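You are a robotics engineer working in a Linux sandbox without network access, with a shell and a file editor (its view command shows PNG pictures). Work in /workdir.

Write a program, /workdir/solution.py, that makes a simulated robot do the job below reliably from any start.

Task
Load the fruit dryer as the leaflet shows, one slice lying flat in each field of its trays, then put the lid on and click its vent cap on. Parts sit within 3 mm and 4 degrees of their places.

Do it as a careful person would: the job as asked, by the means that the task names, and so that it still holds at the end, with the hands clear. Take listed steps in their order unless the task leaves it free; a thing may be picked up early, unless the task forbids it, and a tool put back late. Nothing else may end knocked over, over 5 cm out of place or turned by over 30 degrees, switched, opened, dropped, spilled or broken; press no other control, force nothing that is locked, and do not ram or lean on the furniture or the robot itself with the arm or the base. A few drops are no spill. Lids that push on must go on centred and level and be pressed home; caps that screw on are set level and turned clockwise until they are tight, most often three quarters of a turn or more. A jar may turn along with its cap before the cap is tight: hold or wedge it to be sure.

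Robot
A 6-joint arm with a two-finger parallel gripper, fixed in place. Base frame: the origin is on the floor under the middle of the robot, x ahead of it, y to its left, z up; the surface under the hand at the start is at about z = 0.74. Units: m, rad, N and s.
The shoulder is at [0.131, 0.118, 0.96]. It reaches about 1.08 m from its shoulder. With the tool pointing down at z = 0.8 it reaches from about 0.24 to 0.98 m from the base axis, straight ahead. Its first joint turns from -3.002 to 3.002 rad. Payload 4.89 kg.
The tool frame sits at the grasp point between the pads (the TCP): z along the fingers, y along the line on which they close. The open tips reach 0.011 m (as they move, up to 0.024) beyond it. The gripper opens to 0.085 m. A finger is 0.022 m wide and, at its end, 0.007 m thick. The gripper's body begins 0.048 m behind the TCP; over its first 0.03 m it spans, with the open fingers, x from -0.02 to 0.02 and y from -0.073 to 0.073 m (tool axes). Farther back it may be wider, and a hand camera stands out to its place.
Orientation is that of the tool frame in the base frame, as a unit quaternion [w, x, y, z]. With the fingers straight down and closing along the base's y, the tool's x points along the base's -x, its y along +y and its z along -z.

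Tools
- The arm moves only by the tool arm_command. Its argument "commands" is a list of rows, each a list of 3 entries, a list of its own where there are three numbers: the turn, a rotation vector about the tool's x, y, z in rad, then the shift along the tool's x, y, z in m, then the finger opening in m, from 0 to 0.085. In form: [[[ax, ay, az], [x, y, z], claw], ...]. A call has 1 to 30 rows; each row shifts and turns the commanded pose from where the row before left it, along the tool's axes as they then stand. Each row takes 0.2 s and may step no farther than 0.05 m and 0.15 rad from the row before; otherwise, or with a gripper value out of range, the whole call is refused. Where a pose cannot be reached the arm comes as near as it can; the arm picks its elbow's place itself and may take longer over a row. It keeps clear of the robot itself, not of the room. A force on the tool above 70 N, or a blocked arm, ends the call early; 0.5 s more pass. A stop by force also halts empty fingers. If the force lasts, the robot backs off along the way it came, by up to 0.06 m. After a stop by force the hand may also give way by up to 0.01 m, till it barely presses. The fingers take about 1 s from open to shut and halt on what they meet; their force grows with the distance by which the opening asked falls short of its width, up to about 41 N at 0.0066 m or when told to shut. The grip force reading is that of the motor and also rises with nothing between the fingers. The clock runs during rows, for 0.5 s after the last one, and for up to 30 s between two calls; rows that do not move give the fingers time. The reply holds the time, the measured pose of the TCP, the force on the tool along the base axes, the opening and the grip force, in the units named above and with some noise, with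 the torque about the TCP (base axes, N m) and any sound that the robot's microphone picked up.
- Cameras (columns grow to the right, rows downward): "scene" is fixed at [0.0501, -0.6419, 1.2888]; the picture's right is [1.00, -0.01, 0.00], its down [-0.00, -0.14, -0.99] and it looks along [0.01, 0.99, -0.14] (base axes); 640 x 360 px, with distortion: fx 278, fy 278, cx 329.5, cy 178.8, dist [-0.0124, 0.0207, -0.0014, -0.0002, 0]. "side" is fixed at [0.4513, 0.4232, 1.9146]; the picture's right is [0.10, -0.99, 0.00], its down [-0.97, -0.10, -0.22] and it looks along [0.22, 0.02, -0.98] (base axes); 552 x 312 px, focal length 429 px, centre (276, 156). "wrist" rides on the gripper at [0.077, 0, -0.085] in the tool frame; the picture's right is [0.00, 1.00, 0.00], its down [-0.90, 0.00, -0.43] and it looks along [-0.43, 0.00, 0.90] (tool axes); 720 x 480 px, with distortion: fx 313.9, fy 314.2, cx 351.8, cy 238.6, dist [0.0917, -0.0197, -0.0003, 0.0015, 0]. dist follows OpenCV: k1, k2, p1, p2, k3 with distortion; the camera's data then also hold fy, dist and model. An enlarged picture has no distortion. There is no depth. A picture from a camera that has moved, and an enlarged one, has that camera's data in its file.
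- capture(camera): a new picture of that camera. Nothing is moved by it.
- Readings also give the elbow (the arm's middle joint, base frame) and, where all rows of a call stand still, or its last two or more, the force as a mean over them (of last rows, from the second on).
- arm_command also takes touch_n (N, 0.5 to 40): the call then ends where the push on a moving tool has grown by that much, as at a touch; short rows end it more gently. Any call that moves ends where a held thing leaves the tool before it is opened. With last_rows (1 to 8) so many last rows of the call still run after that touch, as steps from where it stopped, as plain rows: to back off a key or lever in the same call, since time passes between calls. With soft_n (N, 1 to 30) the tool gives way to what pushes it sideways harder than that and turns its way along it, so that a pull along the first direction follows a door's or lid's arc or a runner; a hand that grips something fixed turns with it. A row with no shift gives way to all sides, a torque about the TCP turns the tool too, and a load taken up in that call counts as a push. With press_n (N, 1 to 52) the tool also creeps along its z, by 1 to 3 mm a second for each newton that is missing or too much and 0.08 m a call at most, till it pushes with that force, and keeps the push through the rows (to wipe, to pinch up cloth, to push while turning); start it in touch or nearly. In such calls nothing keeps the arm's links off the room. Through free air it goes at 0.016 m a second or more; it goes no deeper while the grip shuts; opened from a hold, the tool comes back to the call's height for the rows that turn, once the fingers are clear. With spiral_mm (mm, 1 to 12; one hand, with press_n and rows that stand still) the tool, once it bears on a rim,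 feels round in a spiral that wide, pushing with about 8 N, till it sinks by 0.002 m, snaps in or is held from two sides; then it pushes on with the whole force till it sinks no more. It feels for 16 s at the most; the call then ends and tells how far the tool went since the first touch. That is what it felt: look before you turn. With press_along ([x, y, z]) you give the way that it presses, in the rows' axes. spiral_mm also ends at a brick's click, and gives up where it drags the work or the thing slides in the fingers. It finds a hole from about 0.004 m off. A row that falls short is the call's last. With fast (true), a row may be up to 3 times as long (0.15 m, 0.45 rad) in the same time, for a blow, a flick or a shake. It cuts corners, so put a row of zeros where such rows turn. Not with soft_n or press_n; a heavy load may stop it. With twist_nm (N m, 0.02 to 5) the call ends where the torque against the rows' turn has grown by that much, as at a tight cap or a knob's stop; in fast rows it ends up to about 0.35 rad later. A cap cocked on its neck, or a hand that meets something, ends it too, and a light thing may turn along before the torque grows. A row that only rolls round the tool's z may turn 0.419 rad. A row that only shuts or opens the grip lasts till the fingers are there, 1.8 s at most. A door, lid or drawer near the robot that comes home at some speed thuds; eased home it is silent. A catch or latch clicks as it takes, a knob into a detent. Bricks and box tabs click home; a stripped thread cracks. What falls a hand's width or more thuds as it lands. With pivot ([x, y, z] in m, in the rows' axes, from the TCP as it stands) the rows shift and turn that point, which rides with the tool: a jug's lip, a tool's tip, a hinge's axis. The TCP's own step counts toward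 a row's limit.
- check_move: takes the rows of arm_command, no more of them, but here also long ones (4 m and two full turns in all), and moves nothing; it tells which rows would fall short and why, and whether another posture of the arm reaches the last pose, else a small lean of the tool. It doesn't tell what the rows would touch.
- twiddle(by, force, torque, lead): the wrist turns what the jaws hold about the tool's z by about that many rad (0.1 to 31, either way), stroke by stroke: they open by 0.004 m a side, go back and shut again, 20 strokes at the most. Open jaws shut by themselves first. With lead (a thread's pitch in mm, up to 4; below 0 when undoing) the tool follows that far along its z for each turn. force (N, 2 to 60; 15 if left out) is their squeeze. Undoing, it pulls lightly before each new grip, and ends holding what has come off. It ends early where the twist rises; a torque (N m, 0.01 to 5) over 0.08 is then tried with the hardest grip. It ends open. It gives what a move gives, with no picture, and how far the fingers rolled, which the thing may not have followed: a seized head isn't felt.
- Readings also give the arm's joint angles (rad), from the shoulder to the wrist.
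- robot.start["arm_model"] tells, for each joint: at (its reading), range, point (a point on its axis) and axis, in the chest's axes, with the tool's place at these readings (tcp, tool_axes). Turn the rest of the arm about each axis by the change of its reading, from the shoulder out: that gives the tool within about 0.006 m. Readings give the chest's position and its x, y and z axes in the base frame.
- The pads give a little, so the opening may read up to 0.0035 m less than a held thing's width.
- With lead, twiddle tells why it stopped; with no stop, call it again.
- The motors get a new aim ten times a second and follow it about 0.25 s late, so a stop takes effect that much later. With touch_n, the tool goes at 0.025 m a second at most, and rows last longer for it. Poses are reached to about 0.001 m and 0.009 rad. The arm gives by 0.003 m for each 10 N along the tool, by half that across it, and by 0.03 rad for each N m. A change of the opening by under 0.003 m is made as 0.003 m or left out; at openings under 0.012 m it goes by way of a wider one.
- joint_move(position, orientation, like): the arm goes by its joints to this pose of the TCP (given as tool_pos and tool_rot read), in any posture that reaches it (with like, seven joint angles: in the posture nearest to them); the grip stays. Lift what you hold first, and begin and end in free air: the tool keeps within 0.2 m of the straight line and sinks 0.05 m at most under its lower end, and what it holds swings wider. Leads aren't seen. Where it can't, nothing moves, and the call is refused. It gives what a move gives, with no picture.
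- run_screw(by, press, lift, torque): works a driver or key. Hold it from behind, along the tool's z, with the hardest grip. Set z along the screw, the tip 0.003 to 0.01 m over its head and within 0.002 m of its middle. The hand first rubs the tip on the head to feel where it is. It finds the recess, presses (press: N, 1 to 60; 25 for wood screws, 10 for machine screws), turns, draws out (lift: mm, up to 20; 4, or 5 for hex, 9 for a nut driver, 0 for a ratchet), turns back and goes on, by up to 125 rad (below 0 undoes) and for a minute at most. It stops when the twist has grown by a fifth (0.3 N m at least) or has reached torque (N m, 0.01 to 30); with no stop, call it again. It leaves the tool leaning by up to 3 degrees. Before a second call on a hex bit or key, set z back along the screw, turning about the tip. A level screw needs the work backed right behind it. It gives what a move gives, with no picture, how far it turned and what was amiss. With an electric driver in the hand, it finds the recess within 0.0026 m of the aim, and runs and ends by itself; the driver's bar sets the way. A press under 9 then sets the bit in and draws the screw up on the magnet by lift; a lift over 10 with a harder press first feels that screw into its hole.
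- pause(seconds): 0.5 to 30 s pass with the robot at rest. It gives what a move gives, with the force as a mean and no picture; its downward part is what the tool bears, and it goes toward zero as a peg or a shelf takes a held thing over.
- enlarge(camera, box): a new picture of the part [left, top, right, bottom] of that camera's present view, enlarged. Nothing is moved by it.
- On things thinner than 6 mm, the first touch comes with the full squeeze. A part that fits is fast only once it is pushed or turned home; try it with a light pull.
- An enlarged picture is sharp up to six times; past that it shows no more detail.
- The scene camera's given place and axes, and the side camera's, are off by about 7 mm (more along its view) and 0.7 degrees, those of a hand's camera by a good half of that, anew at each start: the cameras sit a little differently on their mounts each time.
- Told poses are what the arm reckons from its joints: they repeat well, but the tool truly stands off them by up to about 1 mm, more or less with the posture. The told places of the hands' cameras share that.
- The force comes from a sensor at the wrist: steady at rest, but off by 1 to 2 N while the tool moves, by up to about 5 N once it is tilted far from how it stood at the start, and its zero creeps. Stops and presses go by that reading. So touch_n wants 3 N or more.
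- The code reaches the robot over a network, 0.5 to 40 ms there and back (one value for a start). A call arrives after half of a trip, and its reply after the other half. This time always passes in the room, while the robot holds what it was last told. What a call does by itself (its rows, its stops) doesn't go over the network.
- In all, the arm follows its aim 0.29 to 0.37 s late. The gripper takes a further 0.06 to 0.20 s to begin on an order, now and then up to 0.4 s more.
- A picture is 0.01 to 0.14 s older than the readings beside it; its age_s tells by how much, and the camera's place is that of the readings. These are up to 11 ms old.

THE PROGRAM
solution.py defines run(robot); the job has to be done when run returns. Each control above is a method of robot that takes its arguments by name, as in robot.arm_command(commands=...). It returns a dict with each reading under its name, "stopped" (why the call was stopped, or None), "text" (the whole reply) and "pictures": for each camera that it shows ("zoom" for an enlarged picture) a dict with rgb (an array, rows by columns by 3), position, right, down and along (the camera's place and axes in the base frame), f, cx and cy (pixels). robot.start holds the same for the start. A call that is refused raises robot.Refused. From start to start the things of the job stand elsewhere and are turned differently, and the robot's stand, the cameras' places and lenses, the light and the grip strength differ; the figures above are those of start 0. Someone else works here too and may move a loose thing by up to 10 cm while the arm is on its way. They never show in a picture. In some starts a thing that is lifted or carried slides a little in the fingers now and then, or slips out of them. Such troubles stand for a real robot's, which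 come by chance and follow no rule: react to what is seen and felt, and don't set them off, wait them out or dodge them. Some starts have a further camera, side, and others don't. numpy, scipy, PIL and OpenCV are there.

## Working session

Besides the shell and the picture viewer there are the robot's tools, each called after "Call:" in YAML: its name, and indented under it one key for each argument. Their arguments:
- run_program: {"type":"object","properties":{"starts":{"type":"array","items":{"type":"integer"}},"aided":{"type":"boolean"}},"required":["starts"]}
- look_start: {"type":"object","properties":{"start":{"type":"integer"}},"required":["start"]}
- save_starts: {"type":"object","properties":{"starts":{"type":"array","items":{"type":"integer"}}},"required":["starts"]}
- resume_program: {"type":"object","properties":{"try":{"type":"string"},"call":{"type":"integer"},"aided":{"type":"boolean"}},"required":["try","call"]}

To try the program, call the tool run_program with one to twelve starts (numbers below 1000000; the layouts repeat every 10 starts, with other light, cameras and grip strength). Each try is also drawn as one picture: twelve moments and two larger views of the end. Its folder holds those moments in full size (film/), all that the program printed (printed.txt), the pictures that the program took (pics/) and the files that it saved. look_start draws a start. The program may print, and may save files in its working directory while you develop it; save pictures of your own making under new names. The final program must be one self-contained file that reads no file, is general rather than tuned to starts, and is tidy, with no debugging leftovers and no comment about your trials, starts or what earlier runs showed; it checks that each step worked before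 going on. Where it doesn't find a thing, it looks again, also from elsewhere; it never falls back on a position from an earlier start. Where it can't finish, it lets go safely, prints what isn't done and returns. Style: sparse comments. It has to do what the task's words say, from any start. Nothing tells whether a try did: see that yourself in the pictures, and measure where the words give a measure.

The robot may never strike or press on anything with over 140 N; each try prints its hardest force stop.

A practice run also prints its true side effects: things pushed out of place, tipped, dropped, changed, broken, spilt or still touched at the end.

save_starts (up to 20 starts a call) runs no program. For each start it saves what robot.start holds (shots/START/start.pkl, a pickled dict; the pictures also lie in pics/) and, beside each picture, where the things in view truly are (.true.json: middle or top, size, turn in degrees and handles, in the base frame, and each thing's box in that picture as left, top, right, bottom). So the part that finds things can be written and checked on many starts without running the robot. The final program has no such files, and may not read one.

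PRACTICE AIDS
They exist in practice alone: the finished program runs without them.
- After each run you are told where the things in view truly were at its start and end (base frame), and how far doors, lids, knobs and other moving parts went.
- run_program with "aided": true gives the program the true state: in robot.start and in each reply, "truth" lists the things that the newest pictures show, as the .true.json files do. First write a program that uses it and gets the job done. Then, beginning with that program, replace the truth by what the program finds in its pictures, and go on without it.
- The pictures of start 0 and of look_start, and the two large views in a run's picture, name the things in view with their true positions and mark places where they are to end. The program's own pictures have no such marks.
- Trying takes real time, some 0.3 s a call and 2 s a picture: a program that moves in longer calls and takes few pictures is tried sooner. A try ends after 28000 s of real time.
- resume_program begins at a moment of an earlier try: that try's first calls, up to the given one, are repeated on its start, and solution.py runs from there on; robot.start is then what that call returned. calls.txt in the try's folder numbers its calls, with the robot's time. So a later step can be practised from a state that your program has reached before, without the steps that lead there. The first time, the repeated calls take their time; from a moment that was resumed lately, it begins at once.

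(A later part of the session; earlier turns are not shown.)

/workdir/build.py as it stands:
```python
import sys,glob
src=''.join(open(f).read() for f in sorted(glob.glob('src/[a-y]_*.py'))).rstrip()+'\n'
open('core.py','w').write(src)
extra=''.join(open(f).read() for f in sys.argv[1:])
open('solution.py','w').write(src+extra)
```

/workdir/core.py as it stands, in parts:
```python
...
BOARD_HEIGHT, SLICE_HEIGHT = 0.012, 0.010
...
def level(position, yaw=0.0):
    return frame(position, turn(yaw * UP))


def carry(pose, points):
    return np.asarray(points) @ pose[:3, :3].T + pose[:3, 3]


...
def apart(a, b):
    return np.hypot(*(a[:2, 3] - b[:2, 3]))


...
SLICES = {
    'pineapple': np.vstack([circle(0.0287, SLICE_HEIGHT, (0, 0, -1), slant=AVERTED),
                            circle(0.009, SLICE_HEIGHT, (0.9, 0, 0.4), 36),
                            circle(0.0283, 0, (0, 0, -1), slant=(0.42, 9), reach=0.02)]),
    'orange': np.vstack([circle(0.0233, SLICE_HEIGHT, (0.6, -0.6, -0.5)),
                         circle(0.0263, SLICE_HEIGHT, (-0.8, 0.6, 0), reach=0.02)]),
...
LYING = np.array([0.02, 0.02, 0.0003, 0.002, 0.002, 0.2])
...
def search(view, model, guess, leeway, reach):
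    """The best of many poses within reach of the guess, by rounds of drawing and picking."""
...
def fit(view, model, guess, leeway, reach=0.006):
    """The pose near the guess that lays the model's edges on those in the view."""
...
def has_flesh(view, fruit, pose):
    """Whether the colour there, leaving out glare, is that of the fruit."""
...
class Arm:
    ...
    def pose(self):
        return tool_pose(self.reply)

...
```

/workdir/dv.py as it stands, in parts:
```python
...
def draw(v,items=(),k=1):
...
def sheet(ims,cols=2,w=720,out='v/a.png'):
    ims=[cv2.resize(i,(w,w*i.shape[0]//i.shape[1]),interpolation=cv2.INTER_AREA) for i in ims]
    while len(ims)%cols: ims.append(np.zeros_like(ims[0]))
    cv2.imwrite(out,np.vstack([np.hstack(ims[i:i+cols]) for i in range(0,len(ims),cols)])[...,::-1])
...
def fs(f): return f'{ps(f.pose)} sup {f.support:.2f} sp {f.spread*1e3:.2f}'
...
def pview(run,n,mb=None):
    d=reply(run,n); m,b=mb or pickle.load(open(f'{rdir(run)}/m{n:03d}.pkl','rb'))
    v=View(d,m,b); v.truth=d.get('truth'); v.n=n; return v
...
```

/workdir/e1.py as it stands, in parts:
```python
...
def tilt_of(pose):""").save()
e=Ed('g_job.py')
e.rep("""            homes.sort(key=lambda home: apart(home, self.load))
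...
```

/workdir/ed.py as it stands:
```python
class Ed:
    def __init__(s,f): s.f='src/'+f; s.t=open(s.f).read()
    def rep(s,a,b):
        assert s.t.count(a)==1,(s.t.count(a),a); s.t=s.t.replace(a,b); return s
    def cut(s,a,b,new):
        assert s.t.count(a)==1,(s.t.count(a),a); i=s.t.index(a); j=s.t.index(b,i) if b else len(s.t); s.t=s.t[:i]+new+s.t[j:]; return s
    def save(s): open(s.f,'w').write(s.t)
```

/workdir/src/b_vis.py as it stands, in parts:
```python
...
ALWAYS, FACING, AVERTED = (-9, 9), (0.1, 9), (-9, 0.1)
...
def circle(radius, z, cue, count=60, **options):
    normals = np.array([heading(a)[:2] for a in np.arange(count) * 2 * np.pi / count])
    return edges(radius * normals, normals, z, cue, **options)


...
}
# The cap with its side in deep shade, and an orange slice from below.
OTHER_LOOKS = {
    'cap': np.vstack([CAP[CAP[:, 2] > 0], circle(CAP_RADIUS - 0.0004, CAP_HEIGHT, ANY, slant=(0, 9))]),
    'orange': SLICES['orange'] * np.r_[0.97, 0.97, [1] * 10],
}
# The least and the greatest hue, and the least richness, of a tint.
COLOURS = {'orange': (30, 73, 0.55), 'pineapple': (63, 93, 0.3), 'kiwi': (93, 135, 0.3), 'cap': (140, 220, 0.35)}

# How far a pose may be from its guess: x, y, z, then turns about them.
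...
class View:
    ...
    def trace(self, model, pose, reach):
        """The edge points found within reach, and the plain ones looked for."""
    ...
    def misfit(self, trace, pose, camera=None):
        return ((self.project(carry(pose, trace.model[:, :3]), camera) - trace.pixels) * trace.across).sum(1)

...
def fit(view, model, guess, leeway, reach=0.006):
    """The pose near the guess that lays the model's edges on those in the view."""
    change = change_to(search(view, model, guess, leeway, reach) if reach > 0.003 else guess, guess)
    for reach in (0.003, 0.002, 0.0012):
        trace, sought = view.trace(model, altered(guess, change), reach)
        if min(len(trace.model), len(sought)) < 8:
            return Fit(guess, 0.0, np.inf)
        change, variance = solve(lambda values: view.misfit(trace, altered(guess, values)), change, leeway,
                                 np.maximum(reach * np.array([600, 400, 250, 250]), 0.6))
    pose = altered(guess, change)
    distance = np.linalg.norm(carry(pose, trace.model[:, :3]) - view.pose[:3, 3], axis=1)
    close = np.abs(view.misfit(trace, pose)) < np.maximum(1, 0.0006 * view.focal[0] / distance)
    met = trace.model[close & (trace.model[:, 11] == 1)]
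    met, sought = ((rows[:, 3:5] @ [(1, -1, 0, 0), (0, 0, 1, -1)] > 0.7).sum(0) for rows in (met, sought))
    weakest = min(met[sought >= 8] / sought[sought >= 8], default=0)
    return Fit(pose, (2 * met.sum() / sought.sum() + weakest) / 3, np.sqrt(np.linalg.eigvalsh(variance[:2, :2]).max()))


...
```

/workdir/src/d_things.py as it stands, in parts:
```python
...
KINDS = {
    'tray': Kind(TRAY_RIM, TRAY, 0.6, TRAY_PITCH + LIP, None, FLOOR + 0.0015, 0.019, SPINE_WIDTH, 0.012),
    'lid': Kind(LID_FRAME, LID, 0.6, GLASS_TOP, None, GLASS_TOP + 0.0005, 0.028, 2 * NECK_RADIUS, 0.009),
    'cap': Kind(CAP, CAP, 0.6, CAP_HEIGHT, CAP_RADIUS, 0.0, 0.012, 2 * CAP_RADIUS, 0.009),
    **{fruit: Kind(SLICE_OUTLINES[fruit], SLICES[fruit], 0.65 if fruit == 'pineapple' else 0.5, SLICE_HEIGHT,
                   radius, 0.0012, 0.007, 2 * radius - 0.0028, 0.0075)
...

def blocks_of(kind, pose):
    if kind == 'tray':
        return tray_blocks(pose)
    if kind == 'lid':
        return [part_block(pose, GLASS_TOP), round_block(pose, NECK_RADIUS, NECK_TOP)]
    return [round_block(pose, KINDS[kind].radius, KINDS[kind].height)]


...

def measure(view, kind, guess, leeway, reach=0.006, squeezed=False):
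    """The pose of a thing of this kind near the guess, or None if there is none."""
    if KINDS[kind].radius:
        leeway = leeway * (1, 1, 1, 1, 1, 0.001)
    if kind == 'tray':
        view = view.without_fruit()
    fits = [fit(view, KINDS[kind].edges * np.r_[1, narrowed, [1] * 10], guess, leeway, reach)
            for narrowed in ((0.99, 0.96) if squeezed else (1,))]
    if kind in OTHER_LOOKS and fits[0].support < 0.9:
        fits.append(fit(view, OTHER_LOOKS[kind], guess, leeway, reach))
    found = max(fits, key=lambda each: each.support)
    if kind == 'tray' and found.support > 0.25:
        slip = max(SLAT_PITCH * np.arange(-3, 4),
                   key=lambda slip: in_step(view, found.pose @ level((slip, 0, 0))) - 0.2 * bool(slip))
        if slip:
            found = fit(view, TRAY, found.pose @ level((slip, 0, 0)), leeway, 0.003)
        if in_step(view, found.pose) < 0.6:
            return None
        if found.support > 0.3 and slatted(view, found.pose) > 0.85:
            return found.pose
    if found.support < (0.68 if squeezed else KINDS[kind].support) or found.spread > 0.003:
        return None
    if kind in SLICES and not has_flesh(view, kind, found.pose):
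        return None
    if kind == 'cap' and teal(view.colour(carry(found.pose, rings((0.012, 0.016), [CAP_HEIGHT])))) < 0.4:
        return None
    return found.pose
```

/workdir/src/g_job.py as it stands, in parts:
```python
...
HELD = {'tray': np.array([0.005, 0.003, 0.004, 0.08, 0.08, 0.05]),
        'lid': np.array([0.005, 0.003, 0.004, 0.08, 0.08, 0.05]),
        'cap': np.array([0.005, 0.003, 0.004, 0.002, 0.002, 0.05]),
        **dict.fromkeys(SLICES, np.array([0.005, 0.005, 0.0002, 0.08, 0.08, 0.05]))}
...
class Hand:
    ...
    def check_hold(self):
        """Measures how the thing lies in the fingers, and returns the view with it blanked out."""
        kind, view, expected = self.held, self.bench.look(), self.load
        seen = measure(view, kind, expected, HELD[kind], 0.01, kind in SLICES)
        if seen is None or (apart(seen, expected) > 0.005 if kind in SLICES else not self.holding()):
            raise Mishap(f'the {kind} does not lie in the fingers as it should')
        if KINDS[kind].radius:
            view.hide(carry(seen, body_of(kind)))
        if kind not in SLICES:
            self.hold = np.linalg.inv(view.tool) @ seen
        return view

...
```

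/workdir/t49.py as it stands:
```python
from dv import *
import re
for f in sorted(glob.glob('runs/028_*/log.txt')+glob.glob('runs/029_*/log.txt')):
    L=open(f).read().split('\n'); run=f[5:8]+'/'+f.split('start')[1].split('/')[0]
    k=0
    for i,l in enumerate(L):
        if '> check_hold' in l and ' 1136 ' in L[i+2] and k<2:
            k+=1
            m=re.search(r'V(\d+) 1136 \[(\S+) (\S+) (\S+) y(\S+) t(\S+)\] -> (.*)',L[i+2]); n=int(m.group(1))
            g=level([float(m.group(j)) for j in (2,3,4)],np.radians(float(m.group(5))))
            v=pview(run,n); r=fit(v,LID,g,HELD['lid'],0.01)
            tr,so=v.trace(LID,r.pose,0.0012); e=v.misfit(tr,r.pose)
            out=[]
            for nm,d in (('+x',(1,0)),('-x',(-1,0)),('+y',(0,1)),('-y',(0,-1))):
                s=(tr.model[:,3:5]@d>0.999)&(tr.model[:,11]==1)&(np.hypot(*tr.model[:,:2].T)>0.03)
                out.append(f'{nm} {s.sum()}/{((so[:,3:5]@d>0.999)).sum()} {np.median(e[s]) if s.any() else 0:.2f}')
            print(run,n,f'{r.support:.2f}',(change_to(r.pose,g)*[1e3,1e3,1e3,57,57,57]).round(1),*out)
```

```bash
cd /workdir && python - <<'E'
from ed import Ed
Ed('b_vis.py').rep("""    distance = np.linalg.norm(carry(pose, trace.model[:, :3]) - view.pose[:3, 3], axis=1)
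    close = np.abs(view.misfit(trace, pose)) < np.maximum(1, 0.0006 * view.focal[0] / distance)
""","""    depth = (carry(pose, trace.model[:, :3]) - view.pose[:3, 3]) @ view.pose[:3, 2]
    close = np.abs(view.misfit(trace, pose)) < np.maximum(1, 0.0006 * view.focal[0] / depth)
""").save()
E
python build.py dbg.py >/dev/null; python t49.py | awk '{print $3}' | sort | tr '\n' ' '; echo; grep -n "! \|HUNT" runs/029_start2562/log.txt runs/029_start1896/log.txt runs/029_start8458/log.txt runs/029_start31572/log.txt| cut -c1-230; grep -n "! " runs/029_start7019/log.txt | head -5
```

```text
0.07 0.63 0.68 0.74 0.78 0.80 0.83 0.84 0.84 0.85 0.85 0.86 0.88 0.88 0.88 0.89 0.89 0.89 0.90 0.90 0.90 0.90 0.91 0.91 0.92 0.92 0.93 0.93 0.93 0.93 0.93 0.94 0.94 0.94 0.94 0.95 0.95 0.95 0.95 0.95 0.95 0.96 0.96 0.96 0.98 0.99 1.00 1.00 
runs/029_start2562/log.txt:835:! fill Mishap('a slice of pineapple does not lie flat')
runs/029_start2562/log.txt:849:    HUNT pineapple [37, 38, 39, 40] [0.7335 0.4551 0.8078 y-165.0 t0.3] 1.7574009872968543 marks [[0.75, 0.77, 0.75, 0.92], [0.86, 0.86, 0.86, 0.99]] truth  cpu 7
runs/029_start2562/log.txt:936:! fill Mishap('a slice of pineapple does not lie flat')
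runs/029_start2562/log.txt:950:    HUNT pineapple [43, 44, 45, 46] [0.7316 0.4544 0.8078 y-65.5 t0.2] 1.7609959655351999 marks [[0.78, 0.78, 0.77, 0.93], [0.86, 0.86, 0.86, 0.99]] truth  cpu 7
runs/029_start1896/log.txt:1380:      ! check_hold Mishap('the kiwi does not lie in the fingers as it should')
runs/029_start1896/log.txt:1381:    ! carry_to Mishap('the kiwi does not lie in the fingers as it should')
runs/029_start1896/log.txt:1382:  ! lay Mishap('the kiwi does not lie in the fingers as it should')
runs/029_start1896/log.txt:1383:! fill Mishap('the kiwi does not lie in the fingers as it should')
runs/029_start1896/log.txt:1401:    HUNT kiwi [67, 68, 69, 70] [0.6813 0.2690 0.7524 y-169.6 t1.7] 1.6683411837632054 marks [[0.87, 0.86, 0.85, 0.86], [0.91, 0.88, 0.85, 0.45]] truth  cpu 6
runs/029_start1896/log.txt:1437:    HUNT kiwi [73, 74, 75, 76] [0.6473 0.1771 0.7520 y-134.4 t1.7] 1.7958570895348847 marks [[0.86, 0.85, 0.86, 0.93], [0.9, 0.89, 0.9, 0.86]] truth  cpu 6
runs/029_start8458/log.txt:1275:      ! check_hold Mishap('the orange does not lie in the fingers as it should')
runs/029_start8458/log.txt:1276:    ! take Mishap('the orange does not lie in the fingers as it should')
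runs/029_start8458/log.txt:1277:  ! lay Mishap('the orange does not lie in the fingers as it should')
runs/029_start8458/log.txt:1278:! fill Mishap('the orange does not lie in the fingers as it should')
runs/029_start8458/log.txt:1293:    HUNT orange [61, 62, 63, 64] [0.6823 0.1558 0.7510 y174.7 t0.4] 1.3632900180610263 marks [[0.73, 0.8, 0.88, 0.78], [0.6, 0.62, 0.64, 0.21]] truth  cpu 5
runs/029_start31572/log.txt:463:    ! check_hold Mishap('the tray does not lie in the fingers as it should')
runs/029_start31572/log.txt:464:  ! carry_to Mishap('the tray does not lie in the fingers as it should')
runs/029_start31572/log.txt:465:! stack_up Mishap('the tray does not lie in the fingers as it should')
runs/029_start31572/log.txt:482:    HUNT tray [18, 19, 20, 21] [0.5655 0.7074 0.7392 y84.4 t0.3] 0.7810227601411686 marks [[0.69, 0.74, 0.76, 0.86], [0.0, 0.0, 0.0, 0.0]] truth  cpu 14
748:    ! take Mishap('the fingers met something above the pineapple')
749:  ! lay Mishap('the fingers met something above the pineapple')
750:! fill Mishap('the fingers met something above the pineapple')
1685:    ! check_hold Mishap('the lid does not lie in the fingers as it should')
1686:  ! take Mishap('the lid does not lie in the fingers as it should')
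```

```bash
cd /workdir && sed -n 795,836p runs/029_start2562/log.txt | cut -c1-190; echo ....; sed -n 850,875p runs/029_start2562/log.txt | cut -c1-190;  echo ....; sed -n 915,936p runs/029_start2562/log.txt | cut -c1-190
```

```text
        #100 t208.3 n4 [0.7331, 0.4557, 0.8646] F [-0.1, 0.6, -0.1] w 0.0601 0.1
< fill = False
> view_stack 
  #101 t210.8 n9 [0.8001, 0.4564, 0.9825] F [-0.7, 0.5, 0.2] w 0.0853 0.0
  #102 PIC 36
  > follow_stack  V36
    fit V36 1134 [0.7710 0.4562 0.7986 y-88.9 t0.0] -> [0.7709 0.4559 0.7983 y-88.8 t0.1] sup 0.74 sp 0.10
  < follow_stack = True
< view_stack = V36
> fill  V36 
  > note_laid  V36
    fit V36 156 [0.7319 0.5289 0.8076 y0.0 t0.0] -> [0.7316 0.5289 0.8078 y-0.0 t0.0] sup 0.87 sp 0.13
    fit V36 156 [0.8099 0.4569 0.8076 y0.0 t0.0] -> [0.8099 0.4567 0.8077 y-0.0 t0.0] sup 0.77 sp 0.17
    fit V36 156 [0.7339 0.4549 0.8076 y0.0 t0.0] -> [0.7332 0.4553 0.8080 y0.0 t0.0] sup 0.64 sp 0.10
    fit V36 156 [0.8079 0.5289 0.8076 y0.0 t0.0] -> [0.8087 0.5303 0.8077 y-0.0 t0.0] sup 0.95 sp 0.19
    fit V36 156 [0.8019 0.4949 0.8076 y0.0 t0.0] -> [0.8019 0.4937 0.8077 y-0.0 t0.0] sup 0.32 sp 0.22
    fit V36 156 [0.7419 0.4929 0.8076 y0.0 t0.0] -> [0.7400 0.4925 0.8077 y-0.0 t0.0] sup 0.22 sp 0.13
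    fit V36 156 [0.8419 0.5269 0.8076 y0.0 t0.0] -> [0.8422 0.5303 0.8076 y0.0 t0.0] sup 0.23 sp 0.23
    fit V36 120 [0.7319 0.5289 0.8076 y0.0 t0.0] -> [0.7326 0.5321 0.8077 y-0.0 t0.0] sup 0.07 sp 0.17
    fit V36 120 [0.7319 0.5289 0.8076 y0.0 t0.0] -> [0.7341 0.5322 0.8076 y-0.0 t0.0] sup 0.04 sp 0.19
    fit V36 120 [0.7339 0.4549 0.8076 y0.0 t0.0] -> [0.7313 0.4534 0.8076 y0.0 t0.0] sup 0.12 sp 0.15
    fit V36 120 [0.7339 0.4549 0.8076 y0.0 t0.0] -> [0.7305 0.4532 0.8076 y0.0 t0.0] sup 0.12 sp 0.16
    fit V36 120 [0.8099 0.4569 0.8076 y0.0 t0.0] -> [0.8126 0.4572 0.8076 y-0.0 t0.0] sup 0.04 sp 0.17
    fit V36 120 [0.8099 0.4569 0.8076 y0.0 t0.0] -> [0.8114 0.4530 0.8076 y-0.0 t0.0] sup 0.07 sp 0.21
    fit V36 120 [0.8079 0.5309 0.8076 y0.0 t0.0] -> [0.8087 0.5332 0.8076 y0.0 t0.0] sup 0.07 sp 0.23
    fit V36 120 [0.8079 0.5309 0.8076 y0.0 t0.0] -> [0.8103 0.5266 0.8077 y-0.0 t0.0] sup 0.02 sp 0.24
    fit V36 120 [0.8059 0.4929 0.8076 y0.0 t0.0] -> [0.8063 0.4980 0.8077 y0.0 t0.0] sup 0.09 sp 0.23
    fit V36 120 [0.8059 0.4929 0.8076 y0.0 t0.0] -> [0.8089 0.4971 0.8076 y0.0 t0.0] sup 0.11 sp 0.19
    fit V36 120 [0.7299 0.4929 0.8076 y0.0 t0.0] -> [0.7305 0.4894 0.8079 y-0.0 t0.0] sup 0.12 sp 0.12
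    fit V36 120 [0.7299 0.4929 0.8076 y0.0 t0.0] -> [0.7314 0.4971 0.8077 y-0.0 t0.0] sup 0.14 sp 0.15
    fit V36 120 [0.7699 0.4649 0.8076 y0.0 t0.0] -> [0.7671 0.4614 0.8076 y-0.0 t0.0] sup 0.16 sp 0.15
    fit V36 120 [0.7699 0.4649 0.8076 y0.0 t0.0] -> [0.7668 0.4607 0.8076 y-0.0 t0.0] sup 0.22 sp 0.13
    fit V36 84 [0.7379 0.4509 0.8076 y0.0 t0.0] -> [0.7370 0.4515 0.8076 y0.0 t0.0] sup 0.00 sp 0.21
    fit V36 84 [0.8039 0.5269 0.8076 y0.0 t0.0] -> [0.7998 0.5234 0.8076 y-0.0 t0.0] sup 0.07 sp 0.29
    fit V36 84 [0.7359 0.5249 0.8076 y0.0 t0.0] -> [0.7359 0.5249 0.8076 y0.0 t0.0] sup 0.00 sp inf
    fit V36 84 [0.8059 0.4609 0.8076 y0.0 t0.0] -> [0.8009 0.4619 0.8076 y0.0 t0.0] sup 0.06 sp 0.44
    fit V36 84 [0.8159 0.5289 0.8076 y0.0 t0.0] -> [0.8203 0.5240 0.8076 y0.0 t0.0] sup 0.06 sp 0.35
    fit V36 84 [0.7279 0.4589 0.8076 y0.0 t0.0] -> [0.7249 0.4599 0.8076 y-0.0 t0.0] sup 0.08 sp 0.30
    fit V36 84 [0.7259 0.5329 0.8076 y0.0 t0.0] -> [0.7263 0.5380 0.8076 y-0.0 t0.0] sup 0.06 sp 0.63
    fit V36 84 [0.8179 0.4589 0.8076 y0.0 t0.0] -> [0.8212 0.4564 0.8076 y0.0 t0.0] sup 0.10 sp 0.33
! fill Mishap('a slice of pineapple does not lie flat')
> let_go 
....
  < find_stray = [0.7335 0.4551 0.8078 y-165.0 t0.3]
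  > slide_home  pineapple [0.7335 0.4551 0.8078 y-165.0 t0.3]
  < slide_home = True
> view_stack 
  #113 t235.4 n5 [0.8002, 0.4588, 0.9816] F [-0.2, 0.0, -0.1] w 0.0853 0.1
  #114 PIC 41
  > follow_stack  V41
    fit V41 1134 [0.7709 0.4559 0.7986 y-88.8 t0.0] -> [0.7709 0.4557 0.7982 y-88.8 t0.1] sup 0.73 sp 0.10
  < follow_stack = True
< view_stack = V41
> fill  V41 
  > note_laid  V41
    fit V41 156 [0.7319 0.5287 0.8076 y0.0 t0.0] -> [0.7316 0.5289 0.8078 y0.0 t0.0] sup 0.89 sp 0.14
    fit V41 156 [0.8099 0.4567 0.8076 y0.0 t0.0] -> [0.8098 0.4567 0.8077 y0.0 t0.0] sup 0.74 sp 0.17
    fit V41 156 [0.8079 0.5287 0.8076 y0.0 t0.0] -> [0.8087 0.5302 0.8077 y-0.0 t0.0] sup 0.95 sp 0.19
    fit V41 156 [0.7339 0.4547 0.8076 y0.0 t0.0] -> [0.7331 0.4552 0.8080 y0.0 t0.0] sup 0.60 sp 0.10
    fit V41 156 [0.8039 0.4927 0.8076 y0.0 t0.0] -> [0.8046 0.4936 0.8076 y-0.0 t0.0] sup 0.30 sp 0.21
    fit V41 156 [0.7299 0.4907 0.8076 y0.0 t0.0] -> [0.7298 0.4916 0.8077 y0.0 t0.0] sup 0.18 sp 0.17
    fit V41 156 [0.8419 0.5267 0.8076 y0.0 t0.0] -> [0.8419 0.5303 0.8076 y0.0 t0.0] sup 0.23 sp 0.24
    fit V41 156 [0.7699 0.4487 0.8076 y0.0 t0.0] -> [0.7723 0.4482 0.8077 y-0.0 t0.0] sup 0.19 sp 0.15
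    fit V41 120 [0.7319 0.5287 0.8076 y0.0 t0.0] -> [0.7321 0.5319 0.8077 y0.0 t0.0] sup 0.02 sp 0.17
    fit V41 120 [0.7319 0.5287 0.8076 y0.0 t0.0] -> [0.7341 0.5320 0.8076 y-0.0 t0.0] sup 0.06 sp 0.18
    fit V41 120 [0.8099 0.4567 0.8076 y0.0 t0.0] -> [0.8087 0.4532 0.8077 y0.0 t0.0] sup 0.03 sp 0.19
    fit V41 120 [0.8099 0.4567 0.8076 y0.0 t0.0] -> [0.8113 0.4604 0.8076 y0.0 t0.0] sup 0.04 sp 0.20
    fit V41 120 [0.8079 0.5307 0.8076 y0.0 t0.0] -> [0.8107 0.5322 0.8076 y-0.0 t0.0] sup 0.06 sp 0.22
    fit V41 120 [0.8079 0.5307 0.8076 y0.0 t0.0] -> [0.8097 0.5264 0.8077 y-0.0 t0.0] sup 0.01 sp 0.25
....
    fit V42 156 [0.8418 0.5267 0.8076 y0.0 t0.0] -> [0.8418 0.5308 0.8076 y0.0 t0.0] sup 0.23 sp 0.26
    fit V42 120 [0.7318 0.5287 0.8076 y0.0 t0.0] -> [0.7333 0.5314 0.8076 y-0.0 t0.0] sup 0.03 sp 0.18
    fit V42 120 [0.7318 0.5287 0.8076 y0.0 t0.0] -> [0.7343 0.5319 0.8076 y0.0 t0.0] sup 0.06 sp 0.18
    fit V42 120 [0.8098 0.4567 0.8076 y0.0 t0.0] -> [0.8115 0.4539 0.8077 y-0.0 t0.0] sup 0.07 sp 0.19
    fit V42 120 [0.8098 0.4567 0.8076 y0.0 t0.0] -> [0.8118 0.4599 0.8077 y0.0 t0.0] sup 0.02 sp 0.21
    fit V42 120 [0.8078 0.5307 0.8076 y0.0 t0.0] -> [0.8105 0.5322 0.8077 y-0.0 t0.0] sup 0.08 sp 0.21
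    fit V42 120 [0.8078 0.5307 0.8076 y0.0 t0.0] -> [0.8063 0.5271 0.8076 y-0.0 t0.0] sup 0.00 sp 0.23
    fit V42 120 [0.7298 0.4547 0.8076 y0.0 t0.0] -> [0.7303 0.4515 0.8077 y0.0 t0.0] sup 0.12 sp 0.12
    fit V42 120 [0.7298 0.4547 0.8076 y0.0 t0.0] -> [0.7295 0.4510 0.8077 y-0.0 t0.0] sup 0.16 sp 0.12
    fit V42 120 [0.8058 0.4927 0.8076 y0.0 t0.0] -> [0.8060 0.4975 0.8077 y0.0 t0.0] sup 0.14 sp 0.21
    fit V42 120 [0.8058 0.4927 0.8076 y0.0 t0.0] -> [0.8084 0.4970 0.8076 y0.0 t0.0] sup 0.09 sp 0.21
    fit V42 120 [0.7298 0.4927 0.8076 y0.0 t0.0] -> [0.7303 0.4953 0.8076 y-0.0 t0.0] sup 0.17 sp 0.15
    fit V42 120 [0.7298 0.4927 0.8076 y0.0 t0.0] -> [0.7284 0.4958 0.8075 y0.0 t0.0] sup 0.14 sp 0.13
    fit V42 84 [0.7358 0.4507 0.8076 y0.0 t0.0] -> [0.7358 0.4507 0.8076 y0.0 t0.0] sup 0.00 sp inf
    fit V42 84 [0.7298 0.5247 0.8076 y0.0 t0.0] -> [0.7303 0.5223 0.8076 y0.0 t0.0] sup 0.00 sp 0.35
    fit V42 84 [0.8038 0.5267 0.8076 y0.0 t0.0] -> [0.7997 0.5228 0.8076 y-0.0 t0.0] sup 0.06 sp 0.36
    fit V42 84 [0.8058 0.4607 0.8076 y0.0 t0.0] -> [0.8000 0.4622 0.8076 y0.0 t0.0] sup 0.09 sp 0.43
    fit V42 84 [0.8158 0.5287 0.8076 y0.0 t0.0] -> [0.8201 0.5274 0.8076 y0.0 t0.0] sup 0.06 sp 0.43
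    fit V42 84 [0.8158 0.4527 0.8076 y0.0 t0.0] -> [0.8210 0.4552 0.8076 y0.0 t0.0] sup 0.06 sp 0.45
    fit V42 84 [0.7318 0.5367 0.8076 y0.0 t0.0] -> [0.7346 0.5393 0.8076 y0.0 t0.0] sup 0.04 sp 0.41
    fit V42 84 [0.7258 0.4587 0.8076 y0.0 t0.0] -> [0.7250 0.4623 0.8076 y-0.0 t0.0] sup 0.09 sp 0.21
! fill Mishap('a slice of pineapple does not lie flat')
```

```bash
cd /workdir && sed -n 1255,1276p runs/029_start8458/log.txt | cut -c1-190; echo ....; sed -n 735,762p runs/029_start7019/log.txt | cut -c1-190
```

```text
  < next_loose = [0.6841 0.0785 0.7518 y0.0 t0.0]
  > next_loose  kiwi
  < next_loose = [0.5971 0.1581 0.7519 y0.0 t0.0]
  > next_loose  kiwi
  < next_loose = [0.5971 0.1581 0.7519 y0.0 t0.0]
  > lay  orange (0.0000 0.0390)
    > next_loose  orange
    < next_loose = [0.6841 0.0785 0.7518 y0.0 t0.0]
    > take  orange [0.6841 0.0785 0.7518 y0.0 t0.0] ((0.8010 0.0000) (0.5510 0.0000) (1.0510 0.0000))
      #180 t361.3 n13 [0.6849, 0.0786, 0.8243] F [0.7, -0.4, 0.4] w 0.0688 0.2
      #181 PIC 59
      fit V59 120 [0.6841 0.0785 0.7518 y0.0 t0.0] -> [0.6843 0.0786 0.7524 y-0.0 t0.0] sup 1.00 sp 0.21
        #182 t367.1 n26 [0.6858, 0.0787, 0.7683] F [0.3, -0.2, 1.4] w 0.0688 0.1 stopped in row 26: the force on the tool changed by as much as was asked; the commanded pose now lies on the 
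      < lower  [0.6843 0.0786 0.7749 y-134.1 t180.0] 0.0110 = -0.0066
      #183 t368.1 n2 [0.6842, 0.0788, 0.7746] F [1.4, -0.5, 0.6] w 0.0688 0.1
      > close_on  orange [0.6844 0.0787 0.7522 y45.9 t0.0]
        #184 t369.9 n5 [0.6842, 0.0788, 0.7746] F [1.2, -0.5, 0.5] w 0.0532 0.0
        #185 t372.1 n5 [0.6842, 0.0788, 0.7746] F [1.1, -0.3, 0.6] w 0.0524 0.1
      > check_hold 
        #186 PIC 60
      ! check_hold Mishap('the orange does not lie in the fingers as it should')
    ! take Mishap('the orange does not lie in the fingers as it should')
....
  > next_loose  pineapple
  < next_loose = [0.6877 0.1609 0.7524 y-0.0 t0.0]
  > next_loose  pineapple
  < next_loose = [0.6877 0.1609 0.7524 y-0.0 t0.0]
  > lay  pineapple (0.0000 -0.0390)
    > next_loose  pineapple
    < next_loose = [0.6877 0.1609 0.7524 y-0.0 t0.0]
    > take  pineapple [0.6877 0.1609 0.7524 y-0.0 t0.0] ((0.7860 0.0000) (0.5360 0.0000) (1.0360 0.0000))
      #90 t189.4 n12 [0.6882, 0.1602, 0.8255] F [-0.1, 0.0, 0.1] w 0.0704 0.1
      #91 PIC 33
      fit V33 156 [0.6877 0.1609 0.7524 y-0.0 t0.0] -> [0.6884 0.1611 0.7521 y-0.0 t0.8] sup 0.93 sp 0.23
        #92 t193.4 n26 [0.6892, 0.1607, 0.7779] F [0.7, -0.3, 0.9] w 0.0704 0.5 stopped in row 17: the force on the tool changed by as much as was asked; the commanded pose now lies on the r
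      < lower  [0.6884 0.1611 0.7742 y-135.0 t180.0] 0.0110 = 0.0037
    ! take Mishap('the fingers met something above the pineapple')
  ! lay Mishap('the fingers met something above the pineapple')
! fill Mishap('the fingers met something above the pineapple')
> let_go 
  #93 t195.3 n6 [0.6874, 0.1612, 0.8865] F [0.1, 0.1, -0.6] w 0.0704 0.1
  #94 t196.7 n1 [0.6874, 0.1611, 0.8866] F [0.0, 0.2, -0.4] w 0.0853 0.1
> recover  pineapple [0.6877 0.1609 0.7524 y-0.0 t0.0]
  > find_stray  pineapple [0.6877 0.1609 0.7524 y-0.0 t0.0]
    #95 t199.0 n8 [0.6875, 0.101, 1.0157] F [-0.5, -0.6, 0.0] w 0.0853 0.0
    #96 PIC 34
    #97 t202.0 n11 [0.629, 0.144, 1.0144] F [-0.3, -0.1, 0.0] w 0.0853 0.1
    #98 PIC 35
    #99 t204.9 n11 [0.6547, 0.2118, 1.0147] F [-0.1, -0.4, -1.0] w 0.0853 0.0
    #100 PIC 36
    #101 t207.9 n11 [0.7424, 0.1781, 1.0157] F [-0.2, 0.4, -0.6] w 0.0853 0.0
```

```bash
cd /workdir && python - <<'E'
from dv import *
v=pview('29/2562',36)
P=[level(p) for p in ((0.7316,0.5289,0.8078),(0.8099,0.4567,0.8077),(0.7332,0.4553,0.8080),(0.8087,0.5303,0.8077))]
F=[fit(v,SLICES['pineapple'],p,LYING) for p in P]
for f in F: print(fs(f))
im=draw(v,[(SLICES['pineapple'],f.pose) for f in F],3)
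im0=draw(v,[],3)
sheet([im0[250:1050,600:1600],im[250:1050,600:1600]],2,900)
E
sed -n 762,790p runs/029_start7019/log.txt | cut -c1-190
```

```text
[0.7316 0.5288 0.8078 yaw -0.71 tilt 0.01] sup 0.94 sp 0.13
[0.8098 0.4568 0.8077 yaw -0.48 tilt 0.01] sup 0.75 sp 0.18
[0.7335 0.4552 0.8080 yaw -2.70 tilt 0.00] sup 0.61 sp 0.13
[0.8086 0.5302 0.8078 yaw -3.95 tilt 0.01] sup 0.93 sp 0.19
    #101 t207.9 n11 [0.7424, 0.1781, 1.0157] F [-0.2, 0.4, -0.6] w 0.0853 0.0
    #102 PIC 37
    HUNT pineapple [34, 35, 36, 37] [0.6741 0.1879 0.7518 y-170.0 t1.7] 1.630379016145398 marks [[0.8, 0.83, 0.87, 0.89], [0.85, 0.89, 0.93, 0.33]] truth  cpu 7
  < find_stray = [0.6741 0.1879 0.7518 y-170.0 t1.7]
  > lies_free  pineapple [0.6741 0.1879 0.7518 y-170.0 t1.7]
  < lies_free = True
> view_stack 
  #103 t217.7 n8 [0.7954, 0.4569, 0.9817] F [0.0, -0.2, -0.5] w 0.0853 0.1
  #104 PIC 38
  > follow_stack  V38
    fit V38 1134 [0.7671 0.4546 0.7985 y-90.0 t0.0] -> [0.7669 0.4548 0.7981 y-89.9 t0.1] sup 0.71 sp 0.09
  < follow_stack = True
< view_stack = V38
> fill  V38 
  > note_laid  V38
    fit V38 156 [0.7279 0.5298 0.8075 y0.0 t0.0] -> [0.7284 0.5297 0.8076 y-0.0 t0.0] sup 1.00 sp 0.13
    fit V38 156 [0.8059 0.4558 0.8075 y0.0 t0.0] -> [0.8059 0.4555 0.8076 y-0.0 t0.0] sup 1.00 sp 0.16
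    fit V38 156 [0.8059 0.5278 0.8075 y0.0 t0.0] -> [0.8072 0.5285 0.8076 y-0.0 t0.0] sup 1.00 sp 0.19
    fit V38 156 [0.8019 0.4938 0.8075 y0.0 t0.0] -> [0.8021 0.4924 0.8074 y0.0 t0.0] sup 0.25 sp 0.21
    fit V38 120 [0.7279 0.5298 0.8075 y0.0 t0.0] -> [0.7306 0.5325 0.8074 y-0.0 t0.0] sup 0.09 sp 0.18
    fit V38 120 [0.7279 0.5298 0.8075 y0.0 t0.0] -> [0.7267 0.5261 0.8075 y-0.0 t0.0] sup 0.07 sp 0.16
    fit V38 120 [0.8059 0.4558 0.8075 y0.0 t0.0] -> [0.8072 0.4518 0.8075 y-0.0 t0.0] sup 0.13 sp 0.20
    fit V38 120 [0.8059 0.4558 0.8075 y0.0 t0.0] -> [0.8047 0.4509 0.8075 y0.0 t0.0] sup 0.07 sp 0.19
    fit V38 120 [0.8059 0.5278 0.8075 y0.0 t0.0] -> [0.8092 0.5307 0.8075 y-0.0 t0.0] sup 0.12 sp 0.21
    fit V38 120 [0.8059 0.5278 0.8075 y0.0 t0.0] -> [0.8095 0.5313 0.8076 y-0.0 t0.0] sup 0.11 sp 0.22
    fit V38 120 [0.8019 0.4918 0.8075 y0.0 t0.0] -> [0.8029 0.4952 0.8076 y0.0 t0.0] sup 0.13 sp 0.18
    fit V38 120 [0.8019 0.4918 0.8075 y0.0 t0.0] -> [0.8004 0.4956 0.8074 y0.0 t0.0] sup 0.13 sp 0.17
    fit V38 84 [0.8119 0.5238 0.8075 y0.0 t0.0] -> [0.8179 0.5268 0.8075 y-0.0 t0.0] sup 0.09 sp 0.37
    fit V38 84 [0.8039 0.5338 0.8075 y0.0 t0.0] -> [0.8068 0.5396 0.8074 y-0.0 t0.0] sup 0.11 sp 0.31
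```

View /workdir/v/a.png

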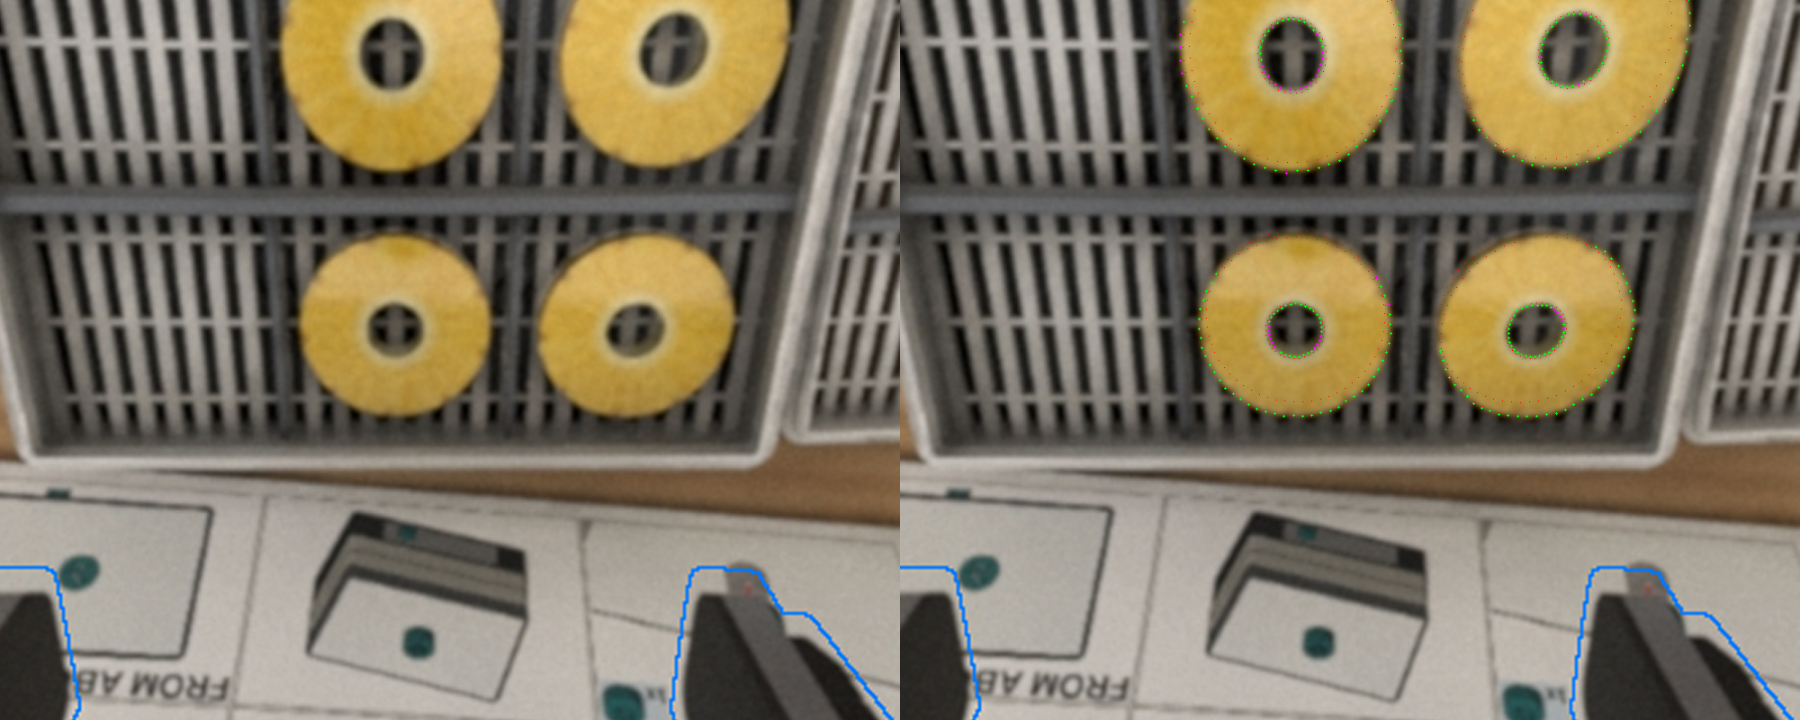

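```bash
cd /workdir && cat > t50.py <<'E'
from dv import *
import re
M=SLICES['pineapple']
def grown(g): 
    m=M.copy(); r=np.hypot(*m[:,:2].T); m[:,:2]*=((r+np.where(r<0.015,-g,g*0.6))/r)[:,None]; return m
good,bad,held=[],[],[]
for f in sorted(glob.glob('runs/029_*/log.txt')):
    L=open(f).read().split('\n'); run=f[5:8]+'/'+f.split('start')[1].split('/')[0]; ctx=''; vs={}
    rows=[]
    for l in L:
        if l.strip().startswith('>'): ctx=l.split()[1]
        m=re.search(r'fit V(\d+) 156 \[(\S+) (\S+) (\S+) y(\S+) t(\S+)\] -> .* sup (\S+)',l)
        if m and ctx=='note_laid' and 0.3<float(m.group(7))<0.9:
            n=int(m.group(1)); 
            if n not in vs: vs={n:pview(run,n)}
            g=level([float(m.group(j)) for j in (2,3,4)])
            a,b=fit(vs[n],M,g,LYING*(1,1,1,1,1,.001)),fit(vs[n],grown(0.0005),g,LYING*(1,1,1,1,1,.001))
            rows.append(f'{a.support:.2f}>{b.support:.2f}'+('' if has_flesh(vs[n],'pineapple',b.pose) else 'x')+(f'({apart(a.pose,b.pose)*1e3:.1f})' if a.support>.55 else ''))
    print(run,*sorted(rows)[::max(1,len(rows)//10)])
E
python t50.py
```

```text
029/1896 0.30>0.28 0.31>0.31 0.33>0.27x 0.35>0.26x 0.35>0.29x 0.35>0.29x 0.37>0.26 0.39>0.36 0.41>0.28x 0.46>0.27x 0.47>0.30x
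029/2562 0.30>0.34 0.35>0.33x 0.43>0.37x 0.47>0.37x 0.60>0.96(0.2) 0.71>1.00(0.3) 0.77>1.00(0.3) 0.82>1.00(0.3) 0.84>1.00(0.3) 0.89>1.00(0.1) 0.91>1.00(0.3)
029/31572 0.32>0.28 0.33>0.36 0.35>0.27x 0.35>0.27x 0.35>0.29x 0.35>0.31x 0.43>0.28x 0.46>0.29x 0.46>0.30x 0.46>0.37x 0.48>0.28x 0.48>0.37x 0.51>0.37x 0.78>1.00(0.2) 0.81>1.00(0.2) 0.82>1.00(0.1) 0.85>1.00(0.2)
029/3344 0.35>0.30x 0.36>0.34x 0.37>0.27x 0.37>0.33 0.40>0.26x 0.40>0.27x 0.43>0.26x 0.43>0.26x 0.43>0.27x 0.45>0.27x 0.45>0.37x 0.48>0.30x 0.50>0.41x 0.59>0.44x(0.4)
029/4120 0.31>0.27 0.35>0.29x 0.35>0.33 0.37>0.41 0.40>0.28 0.41>0.28x 0.45>0.31x 0.45>0.36x 0.49>0.41x 0.83>1.00(0.1) 0.87>0.96(0.2)
029/5227 0.30>0.33 0.32>0.32x 0.35>0.31x 0.37>0.43x 0.38>0.37 0.43>0.40x 0.47>0.33x 0.48>0.31x 0.51>0.38x 0.74>0.98(0.2) 0.79>0.96(0.2) 0.87>0.98(0.2)
029/64283 0.20>0.29 0.27>0.28 0.35>0.26x 0.35>0.26x 0.35>0.29x 0.35>0.29x 0.39>0.27x 0.41>0.33x 0.43>0.27 0.43>0.27x 0.43>0.27x 0.43>0.27x 0.43>0.30x 0.44>0.27x 0.44>0.27x 0.45>0.26x
029/6615 0.30>0.26 0.31>0.28 0.36>0.28x 0.37>0.27x 0.37>0.27x 0.40>0.31x 0.43>0.28x 0.45>0.26x 0.45>0.28x 0.45>0.36x 0.46>0.30x 0.47>0.27x 0.47>0.39x 0.48>0.27x 0.49>0.23x
029/7019 0.35>0.25x 0.35>0.29x 0.35>0.30x 0.43>0.25x 0.43>0.30x 0.43>0.33x 0.46>0.33x 0.48>0.32x 0.51>0.44x 0.74>1.00(0.2)
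029/7731 0.30>0.36x 0.31>0.33 0.35>0.22 0.35>0.27x 0.35>0.30x 0.36>0.28x 0.36>0.30x 0.38>0.32x 0.43>0.33x 0.43>0.35x 0.46>0.29x 0.46>0.29x 0.47>0.32x 0.51>0.27x 0.69>1.00(0.2) 0.73>1.00(0.2) 0.75>1.00(0.2) 0.87>1.00(0.2)
029/8458 0.32>0.32 0.33>0.36 0.36>0.28x 0.37>0.31x 0.37>0.33x 0.37>0.35x 0.45>0.29x 0.45>0.32x 0.45>0.33x 0.45>0.33x 0.45>0.34x 0.45>0.34x 0.45>0.35x 0.50>0.34x 0.51>0.33x 0.76>0.98(0.2) 0.79>0.94(0.1) 0.82>0.98(0.2) 0.86>1.00(0.2)
029/9083 0.30>0.32x 0.33>0.21 0.37>0.31x 0.37>0.32x 0.37>0.34x 0.37>0.35x 0.45>0.32x 0.45>0.33x 0.45>0.33x 0.45>0.33x 0.45>0.33x 0.45>0.33x 0.45>0.40x 0.74>1.00(0.2) 0.75>1.00(0.2) 0.78>1.00(0.2) 0.84>1.00(0.2) 0.84>1.00(0.2)
```

```bash
cd /workdir && python - <<'E'
from ed import Ed
Ed('b_vis.py').rep("""# The cap with its side in deep shade, and an orange slice from below.
""","""# The cap with its side in deep shade, an orange slice from below, and pineapple in a soft picture.
""").rep("""    'orange': SLICES['orange'] * np.r_[0.97, 0.97, [1] * 10],
""","""    'orange': SLICES['orange'] * np.r_[0.97, 0.97, [1] * 10],
    'pineapple': np.vstack([circle(0.029, SLICE_HEIGHT, (0, 0, -1), slant=AVERTED),
                            circle(0.0085, SLICE_HEIGHT, (0.9, 0, 0.4), 36),
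                            circle(0.0286, 0, (0, 0, -1), slant=(0.42, 9), reach=0.02)]),
""").save()
Ed('d_things.py').rep("""

def blocks_of(""","""# The support needed where a thing lies in the fingers.
HELD_SUPPORT = {'tray': 0.6, 'lid': 0.4, 'cap': 0.6, **dict.fromkeys(SLICES, 0.68)}


def blocks_of(""").rep("reach=0.006, squeezed=False):","reach=0.006, held=False):").rep("((0.99, 0.96) if squeezed else (1,))]","((0.99, 0.96) if held and kind in SLICES else (1,))]").rep("(0.68 if squeezed else KINDS[kind].support)","(HELD_SUPPORT[kind] if held else KINDS[kind].support)").save()
Ed('g_job.py').rep("HELD[kind], 0.01, kind in SLICES)","HELD[kind], 0.01, held=True)").save()
E
python build.py dbg.py; sed -n 14,22p src/d_things.py; cat > t51.py <<'E'
from dv import *
import re
for f in sorted(glob.glob('runs/02[5-9]_*/log.txt')):
    L=open(f).read().split('\n'); run=f[5:8]+'/'+f.split('start')[1].split('/')[0]
    rows=[];k=0
    for i,l in enumerate(L):
        if '> check_hold' in l:
            j=i+1
            while 'check_hold' not in L[j]: j+=1
            ok='<' in L[j]
            m=re.search(r'fit V(\d+) 156 \[(\S+) (\S+) (\S+) y(\S+) t(\S+)\] -> ',L[i+2])
            if (not ok and 'pineapple' in L[j]) or (m and ok and (k:=k+1)<3 and run>'029'):
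                if not m: rows.append('none'); continue
                v=pview(run,int(m.group(1))); g=level([float(m.group(j)) for j in (2,3,4)],np.radians(float(m.group(5))))
                lw=HELD['pineapple']*(1,1,1,1,1,.001)
                fs_=[fit(v,SLICES['pineapple']*np.r_[1,n,[1]*10],g,lw,.01) for n in (.99,.96)]+[fit(v,OTHER_LOOKS['pineapple'],g,lw,.01)]
                rows.append(('ok ' if ok else 'BAD ')+'/'.join(f'{x.support:.2f}' for x in fs_)+f'({apart(fs_[2].pose,g)*1e3:.1f})')
    if rows: print(run,*rows)
E
python t51.py
```

```text
}
# The openings to try on a slice, counted from its thickness, and the force that is enough to hold it.
SOFT_GRIPS = {'pineapple': ((0.0007, 0, -0.0007), 1.0), 'orange': ((0, -0.0007), 1.0), 'kiwi': ((0, -0.001), 0.4)}
# The support needed where a thing lies in the fingers.
HELD_SUPPORT = {'tray': 0.6, 'lid': 0.4, 'cap': 0.6, **dict.fromkeys(SLICES, 0.68)}


def blocks_of(kind, pose):
    if kind == 'tray':
026/13 none none none
026/15 none none
026/2 none
026/8 none none none
027/13 none
027/15 none BAD 0.31/0.29/0.27(5.1) BAD 0.37/0.39/0.34(0.9)
027/4 none none
027/6 none
028/130 none
028/24 none
028/26 BAD 0.42/0.40/0.46(7.1)
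029/1896 ok 1.00/0.97/0.51(0.7) ok 1.00/1.00/0.83(0.2)
029/2562 ok 1.00/1.00/0.79(0.4) ok 0.93/1.00/0.83(0.6)
029/31572 ok 0.90/0.97/0.51(0.6) ok 0.93/1.00/0.83(0.6)
029/3344 ok 1.00/0.97/0.51(0.9) ok 1.00/1.00/0.90(0.8)
029/4120 ok 1.00/0.97/0.54(0.9) ok 0.93/0.97/0.85(0.7)
029/5227 ok 1.00/1.00/0.49(0.3) ok 0.89/1.00/0.57(0.2)
029/64283 ok 1.00/0.97/0.50(0.7) ok 1.00/0.97/0.88(0.6)
029/6615 ok 1.00/0.97/0.48(1.0) ok 1.00/0.97/0.82(0.8)
029/7019 ok 1.00/1.00/0.60(0.7) ok 0.93/1.00/0.85(0.5)
029/7731 ok 1.00/1.00/0.74(0.2) ok 0.84/1.00/0.58(2.4)
029/8458 ok 0.90/0.90/0.54(1.1) ok 1.00/0.96/0.81(0.4)
029/9083 ok 1.00/0.96/0.56(0.4) ok 0.97/0.97/0.85(0.1)
```

```bash
cd /workdir && cat > t51.py <<'E'
from dv import *
import re,collections
from multiprocessing import Pool
def one(f):
    L=open(f).read().split('\n'); run=f[5:8]+'/'+f.split('start')[1].split('/')[0]
    rows=[];kind=None;exp=None
    for i,l in enumerate(L):
        m=re.search(r'> take  (\w+)',l)
        if m: kind=m.group(1)
        if '> check_hold' in l and kind in SLICES:
            j=i+1
            while 'check_hold' not in L[j]: j+=1
            ok='<' in L[j]
            m=re.search(r'fit V(\d+) \d+ \[(\S+) (\S+) (\S+) y(\S+) t(\S+)\] -> ',L[i+2])
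            if m and (not ok or run>'029'):
                v=pview(run,int(m.group(1))); g=level([float(m.group(j)) for j in (2,3,4)],np.radians(float(m.group(5))))
                lw=HELD[kind]*(1,1,1,1,1,.001)
                F=[fit(v,SLICES[kind]*np.r_[1,n,[1]*10],g,lw,.01) for n in (.99,.96)]+([fit(v,OTHER_LOOKS[kind],g,lw,.01)] if kind in OTHER_LOOKS else [])
                b=max(F,key=lambda x:x.support)
                rows.append((kind,ok,round(b.support,2),round(apart(b.pose,g)*1e3,1),run,int(m.group(1))))
    return rows
R=sum(Pool(4).map(one,sorted(glob.glob('runs/02[0-9]_*/log.txt'))),[])
for k in SLICES:
    print(k,'ok',[r[2] for r in sorted(r for r in R if r[0]==k and r[1])][:10])
    print(k,'bad',[r[2:] for r in sorted(r for r in R if r[0]==k and not r[1])][-8:])
E
nproc; OMP_NUM_THREADS=1 python t51.py
```

```text
2
pineapple ok [np.float64(0.78), np.float64(0.78), np.float64(0.78), np.float64(0.79), np.float64(0.8), np.float64(0.8), np.float64(0.8), np.float64(0.8), np.float64(0.8), np.float64(0.8)]
pineapple bad [(np.float64(0.31), np.float64(4.4), '027/15', 74), (np.float64(0.36), np.float64(3.7), '022/3', 54), (np.float64(0.36), np.float64(4.4), '020/5', 75), (np.float64(0.39), np.float64(6.9), '027/15', 83), (np.float64(0.46), np.float64(7.1), '028/26', 21)]
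orange ok [np.float64(0.97), np.float64(1.0), np.float64(1.0), np.float64(1.0), np.float64(1.0), np.float64(1.0), np.float64(1.0), np.float64(1.0), np.float64(1.0), np.float64(1.0)]
orange bad [(np.float64(0.33), np.float64(3.0), '020/2', 103), (np.float64(0.37), np.float64(5.6), '027/15', 117), (np.float64(0.42), np.float64(8.4), '020/18', 105), (np.float64(0.45), np.float64(5.8), '020/1', 159), (np.float64(0.45), np.float64(10.9), '020/18', 96), (np.float64(0.5), np.float64(5.7), '020/14', 81), (np.float64(0.58), np.float64(1.0), '020/1', 151)]
kiwi ok [np.float64(0.81), np.float64(0.88), np.float64(0.88), np.float64(0.89), np.float64(0.92), np.float64(0.93), np.float64(0.94), np.float64(0.95), np.float64(0.95), np.float64(0.97)]
kiwi bad [(np.float64(0.63), np.float64(0.2), '028/22', 84)]
```

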